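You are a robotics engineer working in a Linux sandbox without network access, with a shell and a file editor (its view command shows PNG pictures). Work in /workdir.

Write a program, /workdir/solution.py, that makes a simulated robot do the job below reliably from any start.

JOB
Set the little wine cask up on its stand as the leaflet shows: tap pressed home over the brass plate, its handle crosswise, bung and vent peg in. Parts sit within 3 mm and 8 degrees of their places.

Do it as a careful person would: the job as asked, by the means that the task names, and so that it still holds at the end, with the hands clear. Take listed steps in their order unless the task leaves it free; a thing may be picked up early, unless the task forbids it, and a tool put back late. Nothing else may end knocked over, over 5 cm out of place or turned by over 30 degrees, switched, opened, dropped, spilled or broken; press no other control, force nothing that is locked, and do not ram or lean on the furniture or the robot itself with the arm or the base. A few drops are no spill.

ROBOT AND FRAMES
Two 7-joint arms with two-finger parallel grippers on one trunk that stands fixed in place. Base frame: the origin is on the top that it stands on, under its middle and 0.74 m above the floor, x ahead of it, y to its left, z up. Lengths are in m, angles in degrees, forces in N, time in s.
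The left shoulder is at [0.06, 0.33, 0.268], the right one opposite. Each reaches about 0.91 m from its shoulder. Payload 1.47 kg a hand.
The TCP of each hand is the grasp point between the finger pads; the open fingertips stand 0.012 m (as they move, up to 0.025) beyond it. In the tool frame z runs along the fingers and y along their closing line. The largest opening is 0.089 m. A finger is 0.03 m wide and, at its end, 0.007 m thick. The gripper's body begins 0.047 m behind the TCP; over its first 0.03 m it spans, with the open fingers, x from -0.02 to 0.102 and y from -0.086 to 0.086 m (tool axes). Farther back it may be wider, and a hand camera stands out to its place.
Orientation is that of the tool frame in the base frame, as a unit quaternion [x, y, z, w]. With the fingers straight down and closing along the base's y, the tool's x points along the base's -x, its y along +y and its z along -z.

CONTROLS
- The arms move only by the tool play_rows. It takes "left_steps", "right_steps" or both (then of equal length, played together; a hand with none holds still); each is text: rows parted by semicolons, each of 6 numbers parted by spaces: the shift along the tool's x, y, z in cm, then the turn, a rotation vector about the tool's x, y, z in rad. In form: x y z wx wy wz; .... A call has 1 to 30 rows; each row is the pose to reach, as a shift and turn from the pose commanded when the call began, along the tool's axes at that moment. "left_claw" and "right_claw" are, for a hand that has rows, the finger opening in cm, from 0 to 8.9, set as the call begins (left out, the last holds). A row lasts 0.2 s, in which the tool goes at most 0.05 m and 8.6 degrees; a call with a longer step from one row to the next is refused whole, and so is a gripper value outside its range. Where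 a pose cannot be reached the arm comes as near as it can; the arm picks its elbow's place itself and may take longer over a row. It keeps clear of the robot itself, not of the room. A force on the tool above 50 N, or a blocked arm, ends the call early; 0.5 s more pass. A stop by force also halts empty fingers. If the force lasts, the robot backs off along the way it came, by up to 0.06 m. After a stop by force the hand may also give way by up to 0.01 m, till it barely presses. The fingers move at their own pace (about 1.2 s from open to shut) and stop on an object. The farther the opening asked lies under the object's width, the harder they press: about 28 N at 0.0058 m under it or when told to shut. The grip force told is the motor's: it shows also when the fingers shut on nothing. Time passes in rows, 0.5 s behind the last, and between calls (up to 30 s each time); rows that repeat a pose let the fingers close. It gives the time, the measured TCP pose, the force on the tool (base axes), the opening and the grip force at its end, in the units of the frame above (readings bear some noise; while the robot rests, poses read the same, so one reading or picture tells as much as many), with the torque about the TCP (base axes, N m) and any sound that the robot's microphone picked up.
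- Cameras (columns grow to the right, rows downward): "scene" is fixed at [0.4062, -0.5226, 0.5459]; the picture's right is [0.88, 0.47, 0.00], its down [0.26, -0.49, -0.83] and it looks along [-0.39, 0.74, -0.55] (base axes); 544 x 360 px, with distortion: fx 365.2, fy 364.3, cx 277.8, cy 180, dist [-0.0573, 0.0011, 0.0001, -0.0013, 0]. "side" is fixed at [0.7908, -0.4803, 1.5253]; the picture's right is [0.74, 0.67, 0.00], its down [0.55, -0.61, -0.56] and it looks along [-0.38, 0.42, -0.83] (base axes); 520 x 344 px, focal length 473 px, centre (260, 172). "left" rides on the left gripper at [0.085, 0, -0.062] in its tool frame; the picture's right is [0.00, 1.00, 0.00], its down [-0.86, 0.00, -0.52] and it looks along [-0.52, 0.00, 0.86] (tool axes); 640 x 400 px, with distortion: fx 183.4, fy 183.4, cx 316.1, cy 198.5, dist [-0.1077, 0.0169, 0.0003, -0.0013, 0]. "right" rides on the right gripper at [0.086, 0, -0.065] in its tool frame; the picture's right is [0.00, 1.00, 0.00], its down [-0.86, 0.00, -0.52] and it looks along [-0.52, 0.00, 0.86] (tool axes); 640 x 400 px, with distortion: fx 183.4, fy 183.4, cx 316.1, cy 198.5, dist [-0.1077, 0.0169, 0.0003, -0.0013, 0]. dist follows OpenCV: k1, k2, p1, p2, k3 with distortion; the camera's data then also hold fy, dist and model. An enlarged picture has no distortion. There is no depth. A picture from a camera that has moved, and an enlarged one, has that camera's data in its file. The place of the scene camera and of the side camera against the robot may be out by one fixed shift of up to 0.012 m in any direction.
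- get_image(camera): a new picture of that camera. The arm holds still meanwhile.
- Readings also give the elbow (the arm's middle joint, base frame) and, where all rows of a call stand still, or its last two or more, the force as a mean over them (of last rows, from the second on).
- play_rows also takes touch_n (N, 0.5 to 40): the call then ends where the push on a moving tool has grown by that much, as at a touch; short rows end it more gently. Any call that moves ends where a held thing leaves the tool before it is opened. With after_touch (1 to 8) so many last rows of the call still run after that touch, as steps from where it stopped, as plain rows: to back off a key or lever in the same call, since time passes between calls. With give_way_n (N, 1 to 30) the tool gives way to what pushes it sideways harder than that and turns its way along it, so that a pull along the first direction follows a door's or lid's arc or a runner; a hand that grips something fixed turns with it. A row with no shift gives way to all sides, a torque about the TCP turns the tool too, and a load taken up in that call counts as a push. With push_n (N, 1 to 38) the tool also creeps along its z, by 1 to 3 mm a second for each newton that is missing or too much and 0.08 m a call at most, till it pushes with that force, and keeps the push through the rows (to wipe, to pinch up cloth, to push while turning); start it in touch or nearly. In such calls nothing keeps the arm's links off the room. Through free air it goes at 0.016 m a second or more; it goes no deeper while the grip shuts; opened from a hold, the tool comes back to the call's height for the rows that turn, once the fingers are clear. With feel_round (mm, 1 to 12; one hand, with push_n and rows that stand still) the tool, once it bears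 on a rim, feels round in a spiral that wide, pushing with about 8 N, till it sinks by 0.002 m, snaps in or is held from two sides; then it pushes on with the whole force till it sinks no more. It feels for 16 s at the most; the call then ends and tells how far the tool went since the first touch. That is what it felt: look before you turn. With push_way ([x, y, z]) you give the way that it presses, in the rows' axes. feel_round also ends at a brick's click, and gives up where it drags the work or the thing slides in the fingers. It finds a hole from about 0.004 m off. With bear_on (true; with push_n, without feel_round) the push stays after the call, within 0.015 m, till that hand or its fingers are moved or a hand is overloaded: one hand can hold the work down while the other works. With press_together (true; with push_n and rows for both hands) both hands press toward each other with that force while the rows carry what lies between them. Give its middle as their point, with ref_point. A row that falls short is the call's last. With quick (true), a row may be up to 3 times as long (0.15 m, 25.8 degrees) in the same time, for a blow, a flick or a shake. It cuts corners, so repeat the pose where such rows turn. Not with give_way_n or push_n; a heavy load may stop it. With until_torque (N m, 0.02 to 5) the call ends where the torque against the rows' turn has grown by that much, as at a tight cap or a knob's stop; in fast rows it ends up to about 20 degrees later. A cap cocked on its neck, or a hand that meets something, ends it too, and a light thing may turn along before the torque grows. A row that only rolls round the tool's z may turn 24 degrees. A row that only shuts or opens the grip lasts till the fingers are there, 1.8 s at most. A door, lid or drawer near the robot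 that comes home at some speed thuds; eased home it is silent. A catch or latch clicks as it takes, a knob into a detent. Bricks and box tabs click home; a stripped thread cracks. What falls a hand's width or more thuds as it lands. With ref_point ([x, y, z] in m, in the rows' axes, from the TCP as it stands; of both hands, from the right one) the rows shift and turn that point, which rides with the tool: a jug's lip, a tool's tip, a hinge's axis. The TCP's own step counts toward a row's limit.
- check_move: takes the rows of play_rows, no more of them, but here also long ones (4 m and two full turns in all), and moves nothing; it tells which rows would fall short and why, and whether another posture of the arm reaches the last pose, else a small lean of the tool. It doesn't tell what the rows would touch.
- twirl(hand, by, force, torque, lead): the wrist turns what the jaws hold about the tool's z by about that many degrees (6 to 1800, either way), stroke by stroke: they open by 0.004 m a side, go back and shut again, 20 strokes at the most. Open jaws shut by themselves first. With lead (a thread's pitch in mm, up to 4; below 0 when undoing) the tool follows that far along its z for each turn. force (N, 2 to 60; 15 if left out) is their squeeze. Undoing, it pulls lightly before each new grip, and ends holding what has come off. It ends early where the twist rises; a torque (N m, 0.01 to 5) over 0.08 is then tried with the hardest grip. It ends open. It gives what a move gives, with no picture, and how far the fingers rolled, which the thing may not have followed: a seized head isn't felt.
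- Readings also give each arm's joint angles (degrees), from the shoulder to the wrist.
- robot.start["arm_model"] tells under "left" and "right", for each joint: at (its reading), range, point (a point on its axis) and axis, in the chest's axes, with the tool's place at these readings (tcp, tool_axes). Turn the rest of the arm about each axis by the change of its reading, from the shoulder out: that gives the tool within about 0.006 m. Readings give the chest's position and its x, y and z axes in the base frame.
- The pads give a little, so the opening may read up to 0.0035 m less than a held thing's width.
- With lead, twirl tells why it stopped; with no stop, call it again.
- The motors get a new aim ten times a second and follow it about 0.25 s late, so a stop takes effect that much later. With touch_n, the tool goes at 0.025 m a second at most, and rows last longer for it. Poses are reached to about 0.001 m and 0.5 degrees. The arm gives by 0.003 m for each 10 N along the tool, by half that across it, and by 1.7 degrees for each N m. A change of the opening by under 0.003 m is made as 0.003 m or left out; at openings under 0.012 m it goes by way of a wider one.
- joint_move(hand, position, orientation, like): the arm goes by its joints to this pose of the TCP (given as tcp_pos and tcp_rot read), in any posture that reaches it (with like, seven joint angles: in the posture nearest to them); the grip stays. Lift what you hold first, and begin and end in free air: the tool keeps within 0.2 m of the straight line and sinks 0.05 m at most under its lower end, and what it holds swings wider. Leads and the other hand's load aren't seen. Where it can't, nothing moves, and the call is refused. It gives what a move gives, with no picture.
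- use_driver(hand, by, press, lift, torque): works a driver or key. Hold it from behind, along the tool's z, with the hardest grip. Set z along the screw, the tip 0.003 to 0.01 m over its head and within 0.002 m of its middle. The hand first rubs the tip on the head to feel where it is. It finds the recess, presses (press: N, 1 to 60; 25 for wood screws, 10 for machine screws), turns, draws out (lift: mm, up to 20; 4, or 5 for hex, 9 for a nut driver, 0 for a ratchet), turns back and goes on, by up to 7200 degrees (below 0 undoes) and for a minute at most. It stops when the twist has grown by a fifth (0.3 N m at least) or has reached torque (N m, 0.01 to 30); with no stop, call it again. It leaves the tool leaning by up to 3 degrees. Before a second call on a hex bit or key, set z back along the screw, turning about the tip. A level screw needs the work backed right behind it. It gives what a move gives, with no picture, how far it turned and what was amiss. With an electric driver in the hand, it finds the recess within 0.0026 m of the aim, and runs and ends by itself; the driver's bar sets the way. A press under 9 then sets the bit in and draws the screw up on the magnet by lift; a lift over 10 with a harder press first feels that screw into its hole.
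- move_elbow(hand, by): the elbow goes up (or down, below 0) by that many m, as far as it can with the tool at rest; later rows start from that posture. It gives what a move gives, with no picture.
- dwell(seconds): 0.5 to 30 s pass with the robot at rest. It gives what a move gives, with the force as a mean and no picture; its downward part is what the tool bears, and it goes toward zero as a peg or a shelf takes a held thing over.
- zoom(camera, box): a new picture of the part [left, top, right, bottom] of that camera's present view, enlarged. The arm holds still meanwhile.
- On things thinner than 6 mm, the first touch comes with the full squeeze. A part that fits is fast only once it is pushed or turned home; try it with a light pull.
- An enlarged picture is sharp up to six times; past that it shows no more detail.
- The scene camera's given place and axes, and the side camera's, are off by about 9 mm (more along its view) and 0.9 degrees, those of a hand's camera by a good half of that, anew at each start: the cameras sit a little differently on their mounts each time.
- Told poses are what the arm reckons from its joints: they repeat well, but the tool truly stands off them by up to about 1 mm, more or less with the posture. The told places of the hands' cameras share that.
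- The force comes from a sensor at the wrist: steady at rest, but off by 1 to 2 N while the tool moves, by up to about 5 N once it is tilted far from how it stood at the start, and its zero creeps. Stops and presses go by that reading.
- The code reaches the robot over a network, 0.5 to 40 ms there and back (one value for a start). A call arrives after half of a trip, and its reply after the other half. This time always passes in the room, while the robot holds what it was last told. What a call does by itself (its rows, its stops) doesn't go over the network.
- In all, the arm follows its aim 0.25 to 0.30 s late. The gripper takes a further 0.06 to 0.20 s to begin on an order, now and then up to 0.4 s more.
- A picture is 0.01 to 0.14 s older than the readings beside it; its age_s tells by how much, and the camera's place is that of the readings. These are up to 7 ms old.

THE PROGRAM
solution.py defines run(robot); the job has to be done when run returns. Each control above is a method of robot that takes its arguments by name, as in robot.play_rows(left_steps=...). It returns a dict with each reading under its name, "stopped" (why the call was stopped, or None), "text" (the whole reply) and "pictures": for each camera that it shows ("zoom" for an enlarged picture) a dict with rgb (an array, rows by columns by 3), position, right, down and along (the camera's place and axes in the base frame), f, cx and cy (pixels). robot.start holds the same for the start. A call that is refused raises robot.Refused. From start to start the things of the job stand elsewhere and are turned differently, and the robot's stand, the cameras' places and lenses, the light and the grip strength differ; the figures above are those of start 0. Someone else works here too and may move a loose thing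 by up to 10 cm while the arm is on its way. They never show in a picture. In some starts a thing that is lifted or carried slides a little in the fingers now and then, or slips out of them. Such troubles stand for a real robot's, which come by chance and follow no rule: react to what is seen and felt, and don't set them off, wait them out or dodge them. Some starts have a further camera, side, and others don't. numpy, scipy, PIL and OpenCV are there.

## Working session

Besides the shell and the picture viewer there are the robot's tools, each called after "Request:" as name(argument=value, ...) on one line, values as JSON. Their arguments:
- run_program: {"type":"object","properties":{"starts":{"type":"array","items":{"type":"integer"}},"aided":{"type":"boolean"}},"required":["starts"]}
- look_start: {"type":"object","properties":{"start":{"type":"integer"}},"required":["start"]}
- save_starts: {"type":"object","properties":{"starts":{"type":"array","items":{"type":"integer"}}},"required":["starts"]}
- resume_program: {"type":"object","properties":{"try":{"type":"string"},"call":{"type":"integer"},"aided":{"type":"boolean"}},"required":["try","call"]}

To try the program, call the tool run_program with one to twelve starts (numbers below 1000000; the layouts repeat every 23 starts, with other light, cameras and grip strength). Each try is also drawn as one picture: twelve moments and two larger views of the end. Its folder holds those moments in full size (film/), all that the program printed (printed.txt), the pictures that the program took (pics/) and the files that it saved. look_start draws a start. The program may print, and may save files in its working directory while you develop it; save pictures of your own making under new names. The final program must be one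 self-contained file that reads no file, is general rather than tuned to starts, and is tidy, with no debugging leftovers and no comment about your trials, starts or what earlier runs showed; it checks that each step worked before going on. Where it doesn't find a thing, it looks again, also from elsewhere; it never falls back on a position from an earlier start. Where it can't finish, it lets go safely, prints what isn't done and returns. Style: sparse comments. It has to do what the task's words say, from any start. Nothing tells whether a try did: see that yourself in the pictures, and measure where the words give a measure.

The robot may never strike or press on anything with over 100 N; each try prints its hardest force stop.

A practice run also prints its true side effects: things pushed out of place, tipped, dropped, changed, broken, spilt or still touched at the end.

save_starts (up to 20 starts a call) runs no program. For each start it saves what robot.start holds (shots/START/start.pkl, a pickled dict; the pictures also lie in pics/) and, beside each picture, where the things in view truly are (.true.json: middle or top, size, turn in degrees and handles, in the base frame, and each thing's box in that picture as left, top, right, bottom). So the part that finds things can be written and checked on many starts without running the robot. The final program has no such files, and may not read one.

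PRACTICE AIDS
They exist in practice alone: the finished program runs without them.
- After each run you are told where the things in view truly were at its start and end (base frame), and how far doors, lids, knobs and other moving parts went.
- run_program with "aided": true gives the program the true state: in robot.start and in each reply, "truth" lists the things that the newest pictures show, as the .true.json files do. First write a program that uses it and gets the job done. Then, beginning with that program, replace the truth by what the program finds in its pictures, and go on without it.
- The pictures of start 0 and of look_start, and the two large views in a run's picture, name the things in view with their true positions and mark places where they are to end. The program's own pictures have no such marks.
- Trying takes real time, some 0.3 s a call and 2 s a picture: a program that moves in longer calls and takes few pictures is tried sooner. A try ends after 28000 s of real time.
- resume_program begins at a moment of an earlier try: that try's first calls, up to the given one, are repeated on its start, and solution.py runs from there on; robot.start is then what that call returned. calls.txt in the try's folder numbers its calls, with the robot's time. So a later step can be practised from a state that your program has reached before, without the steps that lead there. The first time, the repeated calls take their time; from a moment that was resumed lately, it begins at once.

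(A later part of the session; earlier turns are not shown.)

```bash
cd /workdir && cat dev/p1_geo.py dev/p2_shapes.py
```

```text
"""Sets the table cask up on its stand, in the leaflet's order.

Parts are found by fitting their edges to the hand cameras' pictures. The right hand builds the stand, lays the cask
on it and steadies it; the left hand fits tap, handle, bung and vent peg. Poses are 4x4 matrices in the base frame.
"""
from functools import cache, cached_property, partial
from itertools import cycle, islice, product
from typing import NamedTuple

import cv2
import numpy as np
from numpy.lib.stride_tricks import sliding_window_view
from scipy.optimize import least_squares
from scipy.spatial import ConvexHull
from scipy.spatial.transform import Rotation

MM = 1e-3
X, Y, Z = np.eye(3)
inv, norm = np.linalg.inv, np.linalg.norm


class Trouble(Exception):
    """A step did not work."""


class Blocked(Trouble):
    """The robot refused a move."""


class Lost(Trouble):
    """A fallen part could not be brought back."""


def attempt(action, *args, failure=Trouble):
    try:
        action(*args)
    except failure:
        return False
    return True


def shift(x=0.0, y=0.0, z=0.0):
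    T = np.eye(4)
    T[:3, 3] = x, y, z
    return T


def turn(axis, degrees):
    T = np.eye(4)
    T[:3, :3] = cv2.Rodrigues(np.asarray(axis, float) * np.radians(degrees))[0]
    return T


def frame(origin, axes):
    T = shift(*origin)
    T[:3, :3] = Rotation.from_matrix(np.array(axes).T).as_matrix()
    return T


def twist(v):
    return shift(*v[:3]) @ turn(v[3:], 180 / np.pi)


def untwist(T):
    return np.r_[T[:3, 3], Rotation.from_matrix(T[:3, :3]).as_rotvec()]


def flat(x, y, z, yaw):
    return shift(x, y, z) @ turn(Z, yaw)


def raised(T, height):
    return shift(0, 0, height) @ T


def hanging(point, yaw, lean=0.0):
    """Tool pose with the fingers down, the camera toward the bearing yaw and the wrist leaning that way too."""
    return flat(*point, yaw) @ turn(X, 180) @ turn(Y, -lean)


def straightened(T, share):
    """A tool pose with that share of its lean taken out."""
    pivot = shift(*T[:3, 3])
    return pivot @ turn(unit(np.cross(Z, T[:3, 2])), share * (180 - tilt(T))) @ inv(pivot) @ T


def bearing(T):
    return np.degrees(np.arctan2(T[1, 0], T[0, 0]))


def tilt(T):
    return np.degrees(np.arccos(np.clip(T[2, 2], -1, 1)))


def wrap(degrees, period=360):
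    return (degrees + period / 2) % period - period / 2


def facing(T, yaw, period):
    """Of the poses that look alike every period degrees about their z, the one whose bearing is nearest to yaw."""
    return T @ turn(Z, period * np.round(wrap(yaw - bearing(T)) / period))


def apply(T, points):
    return np.asarray(points) @ T[:3, :3].T + T[:3, 3]


def unit(v):
    return v / np.maximum(norm(v, axis=-1, keepdims=True), 1e-12)


def apart(A, B):
    """Distance and angle between two poses."""
    v = untwist(inv(A) @ B)
    return norm(v[:3]), np.degrees(norm(v[3:]))


def spread(x=0, y=0, z=0, roll=0, pitch=0, yaw=0):
    """Uncertainty of a pose along its own axes, given in mm and degrees."""
    return np.r_[np.array([x, y, z]) * MM, np.radians([roll, pitch, yaw])]


def across(axis):
    u = unit(np.cross(axis, Y if abs(axis[1]) < 0.9 else X))
    return u, np.cross(axis, u)


class Shape:
    """Edges, round surfaces and convex solids of a part; built in mm, kept in m."""

    def __init__(self, name, step, contrast=5.0):
        self.name, self.step, self.contrast = name, step, contrast
        self.points, self.ways = np.zeros((0, 3)), np.zeros((0, 3))
        self.corners, self.hulls, self.solids, self.cones = np.zeros((0, 3)), [], [], []

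    def _add(self, points, ways):
        self.points = np.vstack([self.points, points * MM])
        self.ways = np.vstack([self.ways, ways])

    def _stations(self, length, least=1):
        n = max(least, round(length / self.step))
        return (np.arange(n)[:, None] + 0.5) / n

    def line(self, a, b):
        a, b = np.array(a, float), np.array(b, float)
        t = self._stations(norm(b - a), 2)
        self._add(a + (0.04 + 0.92 * t) * (b - a), np.tile(unit(b - a), (len(t), 1)))

    def outline(self, points):
        for a, b in zip(points, points[1:] + points[:1]):
            self.line(a, b)

    def rect(self, x, y, z):
        self.outline([(x[0], y[0], z), (x[1], y[0], z), (x[1], y[1], z), (x[0], y[1], z)])

    def ring(self, centre, axis, radius):
        u, w = across(axis)
        a = 2 * np.pi * self._stations(2 * np.pi * radius, 10)
        self._add(np.array(centre) + radius * (np.cos(a) * u + np.sin(a) * w), np.cos(a) * w - np.sin(a) * u)

    def solid(self, points):
        hull = ConvexHull(np.array(points, float) * MM)
        self.corners = np.vstack([self.corners, hull.points])
        self.hulls.append(hull)
        self.solids.append(np.unique(hull.equations.round(7), axis=0))

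    def block(self, x, y, z):
        self.solid([(a, b, c) for a in x for b in y for c in z])

    def box(self, x, y, z, foot=True):
        self.block(x, y, z)
        for c in z if foot else z[1:]:
            self.rect(x, y, c)
        for a in x:
            for b in y:
                self.line((a, b, z[0]), (a, b, z[1]))

    def rounded(self, x, y, z, radius):
        """A box with rounded edges, which show only as outlines."""
        ends = np.array([x, y, z]) + (radius, -radius)
        corners = np.array([(a, b, c) for a in ends[0] for b in ends[1] for c in ends[2]])
        for k, axis in enumerate((X, Y, Z)):
            t = self._stations(ends[k, 1] - ends[k, 0]) * (ends[k, 1] - ends[k, 0])
            for start in corners[corners[:, k] == ends[k, 0]]:
                self.cones.append(((start + t * axis) * MM, np.full_like(t, radius * MM), 0, axis))
        ways = unit(np.array([(a, b, c) for a in (-1, 0, 1) for b in (-1, 0, 1) for c in (-1, 0, 1)], float))
        self.solid((corners[:, None] + radius * ways).reshape(-1, 3))

    def plate(self, profile, half, pieces, smooth=()):
        """A profile in x and z, drawn out along y; pieces are its convex parts, smooth the x where it has no corner."""
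        for y in (-half, half):
            self.outline([(x, y, z) for x, z in profile])
        for x, z in profile:
            if abs(x) not in smooth:
                self.line((x, -half, z), (x, half, z))
        for piece in pieces:
            self.solid([(x, y, z) for x, z in piece for y in (-half, half)])

    def turned(self, origin, axis, profile, rings=None):
        """A convex body of revolution from (station, radius) pairs."""
        origin = np.array(origin, float)
        u, w = across(axis)
        for k in range(len(profile)) if rings is None else rings:
            self.ring(origin + profile[k][0] * axis, axis, profile[k][1])
        for (t0, r0), (t1, r1) in zip(profile, profile[1:]):
            s = self._stations(t1 - t0)
            self.cones.append(((origin + (t0 + s * (t1 - t0)) * axis) * MM, (r0 + s * (r1 - r0)) * MM,
                               (r1 - r0) / (t1 - t0), axis))
        self.solid([origin + t * axis + r * (np.cos(a) * u + np.sin(a) * w)
                    for t, r in profile for a in np.arange(16) * np.pi / 8])

    @property
    def core(self):
        return self.hulls[0].points.mean(0)

    @cached_property
    def middle(self):
        return (self.corners.min(0) + self.corners.max(0)) / 2

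    @cached_property
    def size(self):
        return np.ptp(self.corners, axis=0).max()

    @cached_property
    def skin(self):
        """Points along the edges of the solids."""
        pairs = [hull.points[face[[k - 1, k]]] for hull in self.hulls for face in hull.simplices for k in range(3)]
        return np.unique(np.vstack([np.linspace(a, b, 2 + int(norm(b - a) / 0.007)) for a, b in pairs]).round(4), axis=0)

    def edges(self, eye):
        """Edge points and their directions, with the outlines of round surfaces as seen from eye."""
        points, ways = [self.points], [self.ways]
        for centres, radii, slope, axis in self.cones:
            d = eye - centres
            height = d @ axis[:, None]
            out = d - height * axis
            cos = (radii + slope * height) / np.maximum(norm(out, axis=1, keepdims=True), 1e-9)
            ok = abs(cos[:, 0]) < 0.98
            cos, out = cos[ok], unit(out[ok])
            for side in (-1, 1):
                radial = cos * out + side * np.sqrt(1 - cos ** 2) * np.cross(axis, out)
                points.append(centres[ok] + radii[ok] * radial)
                ways.append(unit(axis + slope * radial))
        return np.vstack(points), np.vstack(ways)

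    def gaps(self, points):
        """About how far each point stays outside the solids; below 0 inside."""
        gaps = np.ones(points.shape[:-1])
        for hull, planes in zip(self.hulls, self.solids):
            outside = np.array(np.maximum(hull.min_bound - points, points - hull.max_bound).max(-1))
            near = outside < 0.04
            outside[near] = (points[near] @ planes[:, :3].T + planes[:, 3]).max(-1)
            gaps = np.minimum(gaps, outside)
        return gaps

    def hides(self, eye, points, margin):
        """Which points lie behind the solids, grown by margin."""
        hidden = np.zeros(len(points), bool)
        rays = points - eye
        for planes in self.solids:
            start = planes[:, :3] @ eye + planes[:, 3] - margin
            rate = rays @ planes[:, :3].T
            t = -start / np.where(abs(rate) < 1e-12, 1e-12, rate)
            enter = np.where(rate <= -1e-12, t, 0).max(1)
            leave = np.where(rate > -1e-12, t, 1).min(1)
            hidden |= np.maximum(enter, 0) < np.minimum(leave, 1)
        return hidden


def clearance(points, things):
    """How far each point stays from the (shape, pose) pairs."""
    gaps = np.ones(np.shape(points)[:-1])
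    for shape, T in things:
        gaps = np.minimum(gaps, shape.gaps(apply(inv(T), points)))
    return gaps


def gap(shape, T, things):
    """About how far a shape at T stays from the bench and from the (shape, pose) pairs near it."""
    points, middle = apply(T, shape.skin), apply(T, shape.middle)
    gaps = [points[:, 2].min()]
    for other, pose in things:
        if other.gaps(apply(inv(pose), middle)) < 0.7 * shape.size:
            theirs = apply(inv(T) @ pose, other.skin)
            gaps += [other.gaps(apply(inv(pose), points)).min(),
                     shape.gaps(theirs[norm(theirs - shape.middle, axis=1) < 0.7 * shape.size]).min(initial=1)]
    return min(gaps)


SLOTS = (-65, 15)
TRAY_HOLES = ((-80, 5.5), (-25, 5.3), (30, 8.5), (80, 3.1))


def make_base():
    s = Shape("base", 5)
    s.block((-110, 110), (-60, 60), (0, 20))
    s.rect((-110, 110), (-60, 60), 20)
    s.ring((75, 0, 20.5), Z, 25.8)
    s.step = 2.5
    for x in SLOTS:
        s.rect((x - 6.35, x + 6.35), (-25.4, 25.4), 20)
    return s


def make_saddle():
    s = Shape("saddle", 2.5)
    horn = [(6.8, 49), (19.5, 52), (31, 58.7), (40.3, 68), (46, 68)]
    half = [(6.8, 29)] + horn + [(46, 15), (25, 15), (25, 0)]
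    pieces = [[(-25, 0), (25, 0), (25, 29), (-25, 29)]]
    for side in (-1, 1):
        pieces += [[(side * a[0], 15), (side * a[0], a[1]), (side * b[0], b[1]), (side * (b[0] + 1e-3), 15)]
                   for a, b in zip(horn, horn[1:])]
        pieces.append([(side * 6.8, 15), (side * 6.8, 49), (side * 46, 58), (side * 46, 15)])
    s.plate(half + [(-x, z) for x, z in half[::-1]], 6, pieces, smooth=(19.5, 31))
    return s


def make_rail():
    s = Shape("rail", 3, contrast=60)
    half = [(58, 20), (58, 0), (46.7, 0), (46.7, 7.3), (33.3, 7.3), (33.3, 0)]
    s.plate(half + [(-x, z) for x, z in half[::-1]], 6, [[(-58, 7.3), (58, 7.3), (58, 20), (-58, 20)]])
    for x in ((-58, -46.7), (-33.3, 33.3), (46.7, 58)):
        s.block(x, (-6, 6), (0, 20))
    return s


def make_rack():
    s = Shape("rack", 4)
    for y in ((-54.5, -42.5), (-27.5, 27.5), (42.5, 54.5)):
        s.block((-49.7, 49.7), y, (0, 15))
        s.rect((-49.7, 49.7), y, 15)
        for x in (-40, 40):
            s.ring((x, sum(y) / 2, 17), Z, 3.1)
    return s


def cask_radius(x):
    return 52 - 7.8 * (x / 70) ** 2


def make_cask():
    s = Shape("cask", 5)
    s.turned((0, 0, 0), X, [(x, cask_radius(x)) for x in np.linspace(-70, 70, 9)], rings=[])
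    for hoop_edge in (20, 29.1, 58, 69.2):
        for side in (-1, 1):
            s.ring((side * hoop_edge, 0, 0), X, cask_radius(hoop_edge))
    s.step = 2
    for lug in ((-27, -22), (22, 27)):
        s.box(lug, (-10.6, 10.6), (51.5, 75), foot=False)
    s.ring((0, 0, 51.7), Z, 8.37)
    return s


def make_tray():
    s = Shape("tray", 5)
    s.block((-110, 110), (-22, 22), (0, 18))
    s.rect((-110, 110), (-22, 22), 18)
    return s


def make_hole(x, radius):
    s = Shape("tray hole", radius / 7)
    s.ring((x, 0, 18), Z, radius)
    s.corners = s.points
    return s


def make_chock():
    s = Shape("chock", 5)
    for ends in ((-46, -34), (34, 46)):
        s.block(ends, (-46, 46), (0, 27))
        s.block((-34, 34), ends, (0, 12))
    return s


def make_trunk():
    """The robot's columns and middle, with the room that the arms leave them."""
    s = Shape("trunk", 50)
    for y in (-330, 330):
        s.turned((60, y, 0), Z, [(0, 72), (330, 72)])
    s.turned((10, -5, 0), Z, [(0, 67), (140, 67)])
    s.turned((25, -5, 0), unit(Z - 0.18 * X), [(0, 45), (500, 45)])
    return s


def make_back():
    """The strip behind the robot, where the leaflet stands."""
    s = Shape("back of the bench", 50)
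    s.solid([(x, y, z) for y in (-400, 700) for x, z in ((-75, 0), (-300, 0), (-150, 280), (-300, 280))])
    return s


def make_tap():
    s = Shape("tap", 1.5)
    s.turned((0, 0, 0), Z, [(-9.1, 9), (12, 9)])
    s.ring((0, 0, 12), Z, 6.35)
    s.turned((0, 0, 0), Z, [(-29, 5), (-9.1, 5)], rings=[0])
    s.turned((0, 0, 0), -X, [(7, 7), (30, 7)], rings=[1])
    s.turned((0, 0, 0), -X, [(30, 7), (32, 9), (36, 9)], rings=[1, 2])
    s.turned((0, 0, 0), -X, [(36, 5.5), (47, 5.5), (49, 4.2)], rings=[2])
    return s


def make_handle():
    s = Shape("handle", 1.5)
    s.rounded((-3.8, 3.8), (-15, 15), (4, 20), 1.9)
    s.turned((0, 0, 0), Z, [(0, 7), (4, 7)])
    s.turned((0, 0, 0), Z, [(-16, 3.7), (-14.8, 4.7), (0, 4.7)], rings=[0])
    return s


def make_bung():
    s = Shape("bung", 1.5)
    s.turned((0, 0, 0), Z, [(0, 13), (12, 13)])
    s.ring((0, 0, 12), Z, 4.15)
    s.turned((0, 0, 0), Z, [(-13, 7), (-11.5, 8), (0, 8)], rings=[0])
    return s


def make_peg():
    s = Shape("vent peg", 1.2)
    s.turned((0, 0, 0), Z, [(0, 5.9), (13, 6.5), (17, 4.5)], rings=[0, 2])
    s.turned((0, 0, 0), Z, [(-15, 1.8), (-14, 2.5), (0, 2.5)], rings=[1])
    return s


def make_head():
    s = Shape("cask head", 4)
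    s.ring((70, 0, 0), X, 44.3)
    s.ring((70, 0, 0), X, 38)
    s.step = 0.7
    s.ring((60, 0, -20), X, 5.85)
    s.corners = s.points
    return s


def fingertip(opening):
    """How far the fingertips stand beyond the TCP; the linkage swings them forward as they close."""
    return np.sqrt(0.055 ** 2 - (opening / 2 - 0.0089) ** 2) - 0.030


def make_gripper(opening):
    s = Shape("gripper", 5)
    w, tip = opening / 2 / MM, fingertip(opening) / MM
    for side in (-1, 1):
        s.solid([(x, side * y, z) for x in (-15.5, 15.5)
                 for y, z in ((w, tip), (w + 8, tip), (w, tip - 42), (w + 16, tip - 42))])
        s.solid([(x, side * y, z) for x in (-19, 19)
                 for y, z in ((w + 4, tip - 40), (w + 26, tip - 36), (w + 45, tip - 62), (10, -70), (60, -70))])
    s.solid([(a * x, b * y, z) for x, y in ((40, 42), (22, 60)) for a, b, z in product((-1, 1), (-1, 1), (-200, -46))])
    return s


@cache
def make_hand(opening):
    s = make_gripper(opening)
    s.solid([(x, y, z) for y in (-25, 25) for x, z in ((40, -45), (106, -45), (106, -90), (55, -190), (40, -190))])
    s.turned((0, 0, 0), Z, [(-200, 60), (-170, 60)])
    return s


BASE, SADDLE, RAIL, RACK, CASK, TRAY = make_base(), make_saddle(), make_rail(), make_rack(), make_cask(), make_tray()
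HEAD, TAP, HANDLE, BUNG, PEG = make_head(), make_tap(), make_handle(), make_bung(), make_peg()
CHOCK, TRUNK, BACK = make_chock(), make_trunk(), make_back()


class Grip(NamedTuple):
    """The tool's pose in a part's frame, the part's width there, and the opening before and after."""
    pose: np.ndarray
    width: float
    opening: float


def pinch(point, axis, width, spare=12):
    """Two faces to hold a part by, as a grip that is yet to be turned about its closing line and set to a depth."""
    u, w = across(axis)
    return Grip(frame(np.array(point) * MM, [w, axis, u]), width * MM, (width + spare) * MM)


PINCHES = {
    SADDLE: [pinch((x, 0, 42), X, 39.2, 4.5) for x in (-26.4, 26.4)] + [pinch((0, 0, 8), X, 50)]
    + [pinch((x, 0, z), Y, 12) for x in (-32, 32) for z in (28, 45)],
    RAIL: [pinch((x, 0, 12), Y, 12) for x in (-50, -22, 0, 22, 50)] + [pinch((x, 0, 10), Z, 20) for x in (-22, 0, 22)],
    CASK: [pinch((0, 0, 64), X, 54, 16)] + [pinch((x, 0, 64), Y, 21.2) for x in (-24.5, 24.5)],
    TAP: [pinch((-20, 0, 0), X, 58, 8), pinch((0, 0, 2), Y, 18, 10), pinch((0, 0, -21), X, 10, 10),
          pinch((-34, 0, 0), Y, 18, 10), pinch((-34, 0, 0), Z, 18, 10)],
    HANDLE: [pinch((x, 0, z), Y, 30, 8) for x in (-2.5, 2.5) for z in (9, 16)]
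    + [pinch((0, 0, 14), X, 8, 10), pinch((0, 0, -8), Y, 9.4, 8)],
    BUNG: [pinch((0, 0, z), Y, 26, 8) for z in (4, 8)] + [pinch((0, 0, -7), Y, 16, 8)],
    PEG: [pinch((0, 0, z), Y, 12.7, 8) for z in (6, 11)]}
```

```bash
cd /workdir && cat dev/p4_arm.py dev/p5_bench.py
```

```text
POSTURES = {"right": (40, 0, 40, 130, 0, 58, 40), "left": (45, -25, -60, 155, 160, -38, -80)}
POSTURE_WEIGHTS = np.array([0.3, 0.3, 0.5, 0.1, 1, 0.1, 0]) * 0.02


class Arm:
    """One arm with its gripper and hand camera."""

    def __init__(self, robot, side, readings):
        self.robot, self.side, self.readings = robot, side, readings
        model, chest = readings["arm_model"][side], np.array(readings["chest position"])
        self.zero, self.limits = np.array(model["at"]), np.array(model["range"]).T
        self.joints = list(zip(chest + model["point"], unit(np.array(model["axis"]))))
        self.home = frame(chest + model["tcp"], model["tool_axes"])
        self.mount, self.calibrated = np.eye(4), False
        self.lens = View(readings["pictures"][side], self.mount)
        self.rig = inv(self.pose) @ self.lens.told
        self.column = self.joints[0][0][:2]
        self.aim, self.heard, self.free = self.pose, "", np.zeros(3)
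        self.load = self.hold = self.source = None

    def read(self, name):
        return np.array(self.readings[f"{self.side}_{name}"], float)

    @property
    def pose(self):
        return frame(self.read("tcp_pos"), Rotation.from_quat(self.read("tcp_rot")).as_matrix().T)

    @property
    def opening(self):
        return float(self.read("opening"))

    @property
    def force(self):
        return self.read("ft_force") - self.free

    def tare(self):
        self.free = self.read("ft_force")

    def call(self, control, **args):
        try:
            reply = getattr(self.robot, control)(**args)
        except self.robot.Refused as refusal:
            raise Blocked(f"the {self.side} arm refused: {refusal}") from None
        self.readings.update(reply)
        self.heard += str(reply.get("heard") or "")
        if self.load and self.opening < self.hold.width - 0.005:
            part, self.aim = self.unload(), self.pose
            part.lost = True
            raise Trouble(f"the {part.shape.name} left the fingers")
        return reply

    def unload(self, onto=None):
        part, self.load = self.load, None
        part.put(part.pose, onto)
        return part

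    def release(self, onto=None):
        self.unload(onto)
        self.grip(self.hold.opening)

    def carrying(self, T):
        """The tool's pose that brings the held part to T."""
        return T @ inv(self.load.local)

    def chain(self, angles):
        """How the link behind each joint has moved from the model's posture."""
        T = np.eye(4)
        for (point, axis), angle in zip(self.joints, angles - self.zero):
            T = T @ shift(*point) @ turn(axis, angle) @ shift(*-point)
            yield T

    def forward(self, angles):
        return list(self.chain(angles))[-1] @ self.home

    def posture(self, T):
        """Joint angles for a tool pose, close to this arm's working posture."""
        usual = np.array(POSTURES[self.side], float)

        def misfit(q, margin):
            v = untwist(inv(T) @ self.forward(q))
            room = np.minimum(q - self.limits[0], self.limits[1] - q)
            return np.r_[3000 * v[:3], 1000 * v[3:], POSTURE_WEIGHTS * (q - usual), 0.2 * np.maximum(0, margin - room)]
        q = usual.copy()
        q[6] += bearing(inv(self.forward(usual)) @ T)
        for margin in (np.r_[[6] * 6, -720], 6):
            q = least_squares(misfit, q, args=(margin,), x_scale=30, max_nfev=60).x
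            q[6] = wrap(q[6])
        return q

    def reaches(self, T, things):
        """Whether the tool can be at T with forearm and wrist clear of the bench and the things."""
        q = self.posture(T)
        links, ((elbow, _), (wrist, along), _, (flange, _)) = list(self.chain(q)), self.joints[3:]
        forearm = apply(links[3], [wrist, wrist + (elbow - wrist) @ along * along])
        limb = np.linspace(forearm[0], [forearm[1], apply(links[6], flange)], 8)
        distance, angle = apart(T, self.forward(q))
        return (distance < MM and angle < 0.3 and min(np.minimum(q - self.limits[0], self.limits[1] - q)) > 3
                and limb[..., 2].min() > 0.07 and clearance(limb, things).min() > 0.085)

    def halfway(self, T):
        """The middle of the way to T, which keeps clear of the arm's own column."""
        half = (self.pose[:3, 3] + T[:3, 3]) / 2
        out = half[:2] - self.column
        if apart(self.pose, T)[0] > 0.12 and norm(out) < 0.21:
            half[:2] = self.column + 0.21 * unit(np.array([abs(out[0]), out[1]]))
        return half

    def travel(self, T, splits=2):
        """Through free air by the joints, in legs that stay near the direct way."""
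        angles, goal = self.read("joint angles"), self.posture(T)
        midway = self.forward((angles + goal) / 2)
        off = midway[:3, 3] - self.halfway(T)
        if splits and (norm(off) > 0.04 or off[2] < -0.01) and abs(goal[4] - angles[4]) < 90:
            attempt(self.travel, shift(*-off) @ midway, splits - 1, failure=Blocked)
            return self.travel(T, splits - 1)
        try:
            stopped = self.call("joint_move", hand=self.side, position=T[:3, 3].tolist(), like=goal.tolist(),
                                orientation=Rotation.from_matrix(T[:3, :3]).as_quat().tolist())["stopped"]
        except Blocked:
            distance, angle = apart(self.pose, T)
            if distance > 0.06 or angle > 30 or self.move(T) or apart(self.pose, T)[0] > 0.003:
                raise
            return
        self.aim = self.pose if stopped else T
        if stopped:
            raise Trouble(f"the {self.side} hand was stopped on its way")

    def rows(self, poses):
        rows = [untwist(inv(self.aim) @ T) * (100, 100, 100, 1, 1, 1) for T in poses]
        return {f"{self.side}_steps": ";".join(" ".join(f"{v:.5f}" for v in row) for row in rows)}

    def play(self, poses, opening=None, **options):
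        """Runs through tool poses, one a row; tells why the call was stopped, if it was."""
        options.update(self.rows(poses))
        if opening is not None:
            options[f"{self.side}_claw"] = 100 * opening
        stopped = self.call("play_rows", **options)["stopped"] or ""
        distance, angle = apart(poses[-1], self.pose)
        astray = (distance > 1.3 * MM or angle > 0.8) and norm(self.force) < 3
        self.aim = self.pose if stopped or astray or "push_n" in options else poses[-1]
        if "limit" in stopped or "blocked" in stopped:
            raise Trouble(f"the {self.side} hand was stopped on its way")
        return stopped

    def move(self, T, step=0.02, **options):
        """In a straight line, about step a row; tells whether a touch ended the move."""
        for _ in range(2):
            v = untwist(inv(self.aim) @ T)
            n = int(np.clip(np.ceil(max(norm(v[:3]) / step, np.degrees(norm(v[3:])) / 6)), 1, 30))
            stopped = self.play([self.aim @ twist(v * k / n) for k in range(1, n + 1)], **options)
            if "left the tool" not in stopped:
                break
        return bool(stopped)

    def nudge(self, by):
        """A short step, then a rest for a steady force reading."""
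        self.play([shift(*by) @ self.aim] * 3)

    def lean(self, down, anchor):
        """A nudge downward that sheds sideways force and keeps the tool over anchor."""
        aside = self.force / 5 * MM + (anchor - self.pose)[:3, 3] / 2
        self.nudge(np.r_[np.clip(aside[:2], -MM, MM), -down])

    def rise(self, height, step=0.02):
        self.move(raised(self.aim, height), step)

    def grip(self, opening):
        if abs(opening - self.opening) > 0.002 or opening == 0:
            self.play([self.aim] * 2, opening)

    def look(self):
        return View(self.call("get_image", camera=self.side)["pictures"][self.side], self.mount, self.pose, self.opening)

    def close_up(self, points, margin=0.006):
        """An enlarged picture of these points."""
        C = apply(inv(self.pose @ self.rig @ self.mount), points)
        size, uv = self.lens.size, np.clip(self.lens.pixels(C[C[:, 2] > 0.02]), 0, self.lens.size)
        if not len(uv):
            return self.look()
        scale = self.lens.focal[0] / max(np.median(C[:, 2]), 0.05)
        half = (uv.max(0) - uv.min(0)) / 2 + margin * scale
        half = size * np.clip(max(*half / size, 0.1 * MM * scale), 1 / 12, 0.5)
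        middle = np.clip((uv.max(0) + uv.min(0)) / 2, half, size - half)
        box = np.clip(np.r_[middle - half, middle + half], 0, np.r_[size, size]).tolist()
        return View(self.call("zoom", camera=self.side, box=box)["pictures"]["zoom"], self.mount, self.pose, self.opening)


ON_BENCH = spread(2, 2, 0.4, 0.2, 0.2, 2)
SEATED = spread(1.5, 1.5, 1.5, 1.5, 1.5, 1.5)
PARK = {"left": hanging((0.3, 0.6, 0.25), 90), "right": hanging((0.33, -0.15, 0.25), 0)}
FAIR_MATCH, GOOD_MATCH, SURE_MATCH = 0.45, 0.6, 0.7


class Part:
    """A thing whose pose is kept relative to what carries it, and how it stands and is gripped before it is fitted."""

    def __init__(self, shape, arm, period=180, rest=np.eye(4), grip=None, hover=0.07, yaw=90):
        self.shape, self.arm, self.period, self.rest, self.yaw = shape, arm, period, rest, yaw
        self.grip, self.hover = grip, hover
        self.carrier = self.local = self.taken_from = None
        self.lost = False

    @property
    def pose(self):
        return self.local if self.carrier is None else self.carrier.pose @ self.local

    @property
    def known(self):
        return self.local is not None and not self.lost and getattr(self.carrier, "known", True)

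    def put(self, pose, carrier=None):
        self.carrier, self.local = carrier, pose if carrier is None else inv(carrier.pose) @ pose

    @property
    def corners(self):
        return apply(self.pose, self.shape.corners)

    @property
    def viewpoint(self):
        return raised(self.grip.pose, self.hover)


class Bench:
    """What stands where, and the looks, moves and grips that all steps use."""

    def __init__(self, robot):
        readings = dict(robot.start)
        left, right = self.left, self.right = Arm(robot, "left", readings), Arm(robot, "right", readings)
        self.base, self.rack, self.tray = Part(BASE, right, 360), Part(RACK, right, yaw=-90), Part(TRAY, left)
        self.saddles = [Part(SADDLE, right, grip=Grip(hanging((0, 0, 0.042), 0, -12), 0.012, 0.032), yaw=-90)
                        for _ in SLOTS]
        self.rail = Part(RAIL, right, grip=Grip(hanging((0, 0, 0.029), 0, 8), 0.012, 0.026), hover=0.1)
        self.cask = Part(CASK, right, 180, shift(0, 0, 0.058), Grip(hanging((0, 0, 0.077), -90), 0.054, 0.078), 0.06)
        self.tap = Part(TAP, left, 360, shift(0, 0, 0.0305) @ turn(Y, 2),
                        Grip(hanging((0, 0, -0.006), -10, 14) @ shift(0.005, 0, -0.025), 0.018, 0.029), 0.05)
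        self.handle, self.bung, self.peg = (
            Part(shape, left, period, shift(0, 0, 0.018),
                 Grip(hanging((0, 0, 0.0025 + fingertip(width)), 0), width, width + 0.012))
            for shape, period, width in ((HANDLE, 180, 0.03), (BUNG, 1, 0.026), (PEG, 1, 0.013)))
        self.holes = dict(zip((self.tap, self.handle, self.bung, self.peg), TRAY_HOLES))
        self.parts = [self.base, self.rack, self.tray, *self.saddles, self.rail, self.cask, *self.holes]
        self.fixtures = [(BACK, np.eye(4))]
        self.regions = {self.rack: (0.18, -0.1), self.rail: (0.25, -0.08), self.cask: (0.1, 0.13), self.tray: (0.2, 0.45)}
        front, rear = self.saddles
        self.places = {front: (self.base, flat(SLOTS[1] * MM, 0, 0.005, -90)),
                       rear: (self.base, flat(SLOTS[0] * MM, 0, 0.005, -90)),
                       self.rail: (self.base, shift(-0.025, 0, 0.027)),
                       self.cask: (self.base, shift(-0.025, 0, 0.104)),
                       self.tap: (self.cask, shift(0.096, 0, -0.02)),
                       self.handle: (self.tap, shift(0, 0, 0.012)),
                       self.bung: (self.cask, shift(0, 0, 0.052)),
                       self.peg: (self.bung, shift(0, 0, 0.012))}

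    def host(self, part):
        return self.places[part][0]

    def place(self, part):
        return self.host(part).pose @ self.places[part][1]

    def offset(self, part):
        """How far a part is from its place, in the place's axes."""
        return (inv(self.place(part)) @ part.pose)[:3, 3]

    def at_place(self, part):
        distance, angle = apart(self.place(part), facing(part.pose, bearing(self.place(part)), part.period))
        return distance < 2.3 * MM and angle < 5

    def fitted(self, part):
        return part.carrier is self.host(part) and self.at_place(part)

    def others(self, part):
        return [(p.shape, p.pose) for p in self.parts if p is not part and p.known]

    def clashes(self, part, T):
        """Whether a part at T would be inside something else."""
        return clearance(apply(T, part.shape.core), self.others(part)) < 2 * MM

    def measure(self, arm, part, sigma, shape=None, guesses=(), enough=GOOD_MATCH):
        """Refits a part in a close-up; the match, or 0 where it doesn't show as expected."""
        shape, others, found = shape or part.shape, self.others(part), []
        view = arm.close_up(apply(part.pose, shape.corners), 0.004 + 2 * max(sigma[:3]))
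        for scale in (1, 2.5):
            found += [fit([view], shape, T, sigma * scale, others) for T in guesses or [part.pose]]
            T, quality = max(found, key=lambda f: support([view], shape, f[0], others))
            if quality >= GOOD_MATCH:
                break
        if quality < enough:
            return 0
        part.put(T, part.carrier)
        return quality

    def spot(self, view, part, centre, radius, sigma=ON_BENCH):
        """Poses at which a picture seems to show a part, the likeliest first."""
        others = self.others(part)
        found = [fit([view], part.shape, T, sigma, others)
                 for T in candidates([view], part.shape, [part.rest], centre, radius, max(part.period, 15), others, 4)]
        return [facing(T, part.yaw, part.period) for T, quality in found
                if quality > FAIR_MATCH and not self.clashes(part, T)]

    def go(self, arm, T):
        """Up, over the things in the way, and down to T."""
        distance, angle = apart(arm.aim, T)
        if distance < 0.012 and angle < 5:
            return arm.move(T, 0.006)
        if self.base.known and gap(make_hand(round(arm.opening, 3)), T, self.others(arm.load)) < -3 * MM:
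            raise Blocked(f"something is in the {arm.side} hand's way")
        way = np.linspace([arm.pose[:2, 3], T[:2, 3]], arm.halfway(T)[:2], 15).reshape(-1, 2)
        below = max(0.025, arm.pose[2, 3] - arm.load.corners[:, 2].min()) if arm.load else 0.025
        height = max(below + 0.03, 0.24 * any(part.lost for part in self.parts))
        for part in self.parts:
            if part.known and not any(p is arm.load for p in (part, part.carrier)):
                P = part.corners
                off = norm(P[:, None, :2] - way, axis=2).min(1)
                height = max(height, *(P[:, 2] + np.where(off < 0.1, below + 0.02, np.where(off < 0.15, -0.02, -1))))
        if arm.pose[2, 3] < height - 0.003:
            arm.rise(height - arm.pose[2, 3])
        above, aside = (raised(P, max(0, height - P[2, 3])) for P in (T, PARK[arm.side]))
        while tilt(above) < 160 and height > T[2, 3] and not arm.reaches(raised(above, 0.02), ()):
            above = straightened(above, 0.2)
        if not attempt(arm.travel, above, failure=Blocked):
            arm.travel(aside)
            arm.travel(above)
        if apart(above, T)[1] > 1:
            arm.move(raised(T, min(0.03, height - T[2, 3])))
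        if height > T[2, 3]:
            arm.move(T)

    def park(self, arm):
        if apart(arm.pose, PARK[arm.side])[0] > 0.01:
            self.go(arm, PARK[arm.side])

    def make_way(self, arm):
        self.park(self.left if arm is self.right else self.right)

    def sightings(self, part, centre, radius):
        """Likely poses of a part, from one viewpoint after another."""
        arm, side = part.arm, 1 if part.arm is self.left else -1
        for dx, dy, yaw in ((0, 0, 0), (0, 0.04, 60), (0.04, -0.05, -50), (0.03, 0.08, 10)):
            spot = np.clip(centre[0] + dx, 0.2 if centre[1] > 0.2 else 0.14, 0.33), centre[1] + side * dy, 0.23
            if attempt(self.go, arm, hanging(spot, yaw if arm is self.right else 60 + yaw / 2)):
                yield from self.spot(arm.look(), part, centre, radius)[:2]

    def inspect(self, part, viewpoint):
        """Measures a part from viewpoint, a pose in the part's frame."""
        sigma = ON_BENCH if part.carrier is None else SEATED
        return attempt(self.go, part.arm, part.pose @ viewpoint) and self.measure(part.arm, part, sigma)

    def search(self, part, viewpoint, centre, radius):
        """Looks round for a part that stands on the bench as it should."""
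        last = part.carrier, part.local
        for guess in self.sightings(part, centre, radius):
            part.put(guess)
            if (self.inspect(part, viewpoint) and self.inspect(part, viewpoint) >= SURE_MATCH
                    and not self.clashes(part, part.pose)):
                return
            part.carrier, part.local = last
        part.lost = part.known and part in self.places
        raise Trouble(f"the {part.shape.name} was not found")

    def find_base(self):
        self.locate(self.base, hanging((-0.025, 0, 0.26), -90))
        return True

    def locate(self, part, viewpoint):
        """Measures a part as last seen, else where its stand has gone, else wherever the pictures show it."""
        if part.local is None:
            self.search(part, viewpoint, self.regions[part], 0.2)
        elif not (self.inspect(part, viewpoint)
                  or (part.carrier is self.base and self.find_base() and self.inspect(part, viewpoint))):
            self.search(part, viewpoint, part.pose[:2, 3], 0.14)
        if apart(part.arm.pose, part.pose @ viewpoint)[0] > 0.008 and not self.inspect(part, viewpoint):
            raise Trouble(f"the {part.shape.name} is no longer where it was")

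    def seize(self, arm, part, grip):
        """Goes on from a viewpoint close by and grips a part."""
        goal = part.pose @ grip.pose
        arm.move(shift(*(arm.aim - goal)[:3, 3] / 2) @ goal)
        arm.move(goal, 0.005, touch_n=5)
        if apart(arm.pose, goal)[0] < 0.005:
            arm.grip(0)
        if not -0.004 < arm.opening - grip.width < 0.002:
            part.put(part.pose)
            part.lost = True
            arm.grip(grip.opening)
            raise Trouble(f"the fingers did not close square on the {part.shape.name}")
        slip = untwist(inv(goal) @ arm.pose) * (1, 0, 1, 0, 1, 0)
        arm.load, arm.hold, arm.source = part, grip, arm.pose
        part.put(arm.pose @ inv(grip.pose @ twist(slip)), arm)

    def take(self, part):
        part.arm.grip(part.grip.opening)
        self.locate(part, part.viewpoint)
        self.seize(part.arm, part, part.grip)
        part.taken_from = part.pose

    def lift(self, arm):
        """Lifts what has just been gripped, but leaves it if it holds fast."""
        part = arm.load
        if arm.move(raised(arm.aim, 0.025), 0.003, touch_n=15):
            arm.release()
            part.lost = True
            raise Trouble(f"the {part.shape.name} does not come free")

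    def check_hold(self, arm, slides=(0,)):
        """Refits the held part, which can only slide and turn along the pads."""
        part, yaws = arm.load, [0]
        closing = abs(part.local[1, :3]) > 0.7
        sigma = spread(*np.where(closing, 0.8, (1, 1, 2.2)), *np.where(closing, 2, 0.4))
        if part is self.tap:
            sigma[5], yaws = np.radians(2), range(-12, 13, 4)
        guesses = [raised(part.pose, -slide) @ turn(Z, yaw) for slide in slides for yaw in yaws]
        if not self.measure(arm, part, sigma, guesses=guesses, enough=FAIR_MATCH):
            raise Trouble(f"the {part.shape.name} has shifted in the fingers")

    def ease_down(self, arm, T, heights, limit):
        """Lowers the held part through these heights above T, yielding sideways; tells whether it stayed under limit."""
        arm.play([arm.carrying(raised(T, heights[0] + 0.002))] * 3)
        arm.tare()
        for height in heights:
            for _ in range(3):
                arm.play([arm.carrying(raised(T, height))] * 3)
                if norm(arm.force[:2]) < 0.8 or arm.force[2] > 2 * limit:
                    break
                T = shift(*0.5 * MM * unit(arm.force[:2])) @ T
            if arm.force[2] > limit:
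                arm.nudge(Z * (arm.force[2] / 3 + 0.5) * MM)
                return False
        return True

    def put_back(self, arm):
        """Sets what the hand holds down where it came from."""
        part = arm.load
        if part:
            self.go(arm, raised(arm.source, 0.05))
            arm.move(arm.source, 0.003, touch_n=4)
            arm.release()
            part.lost = True
            arm.rise(0.05, 0.008)
```

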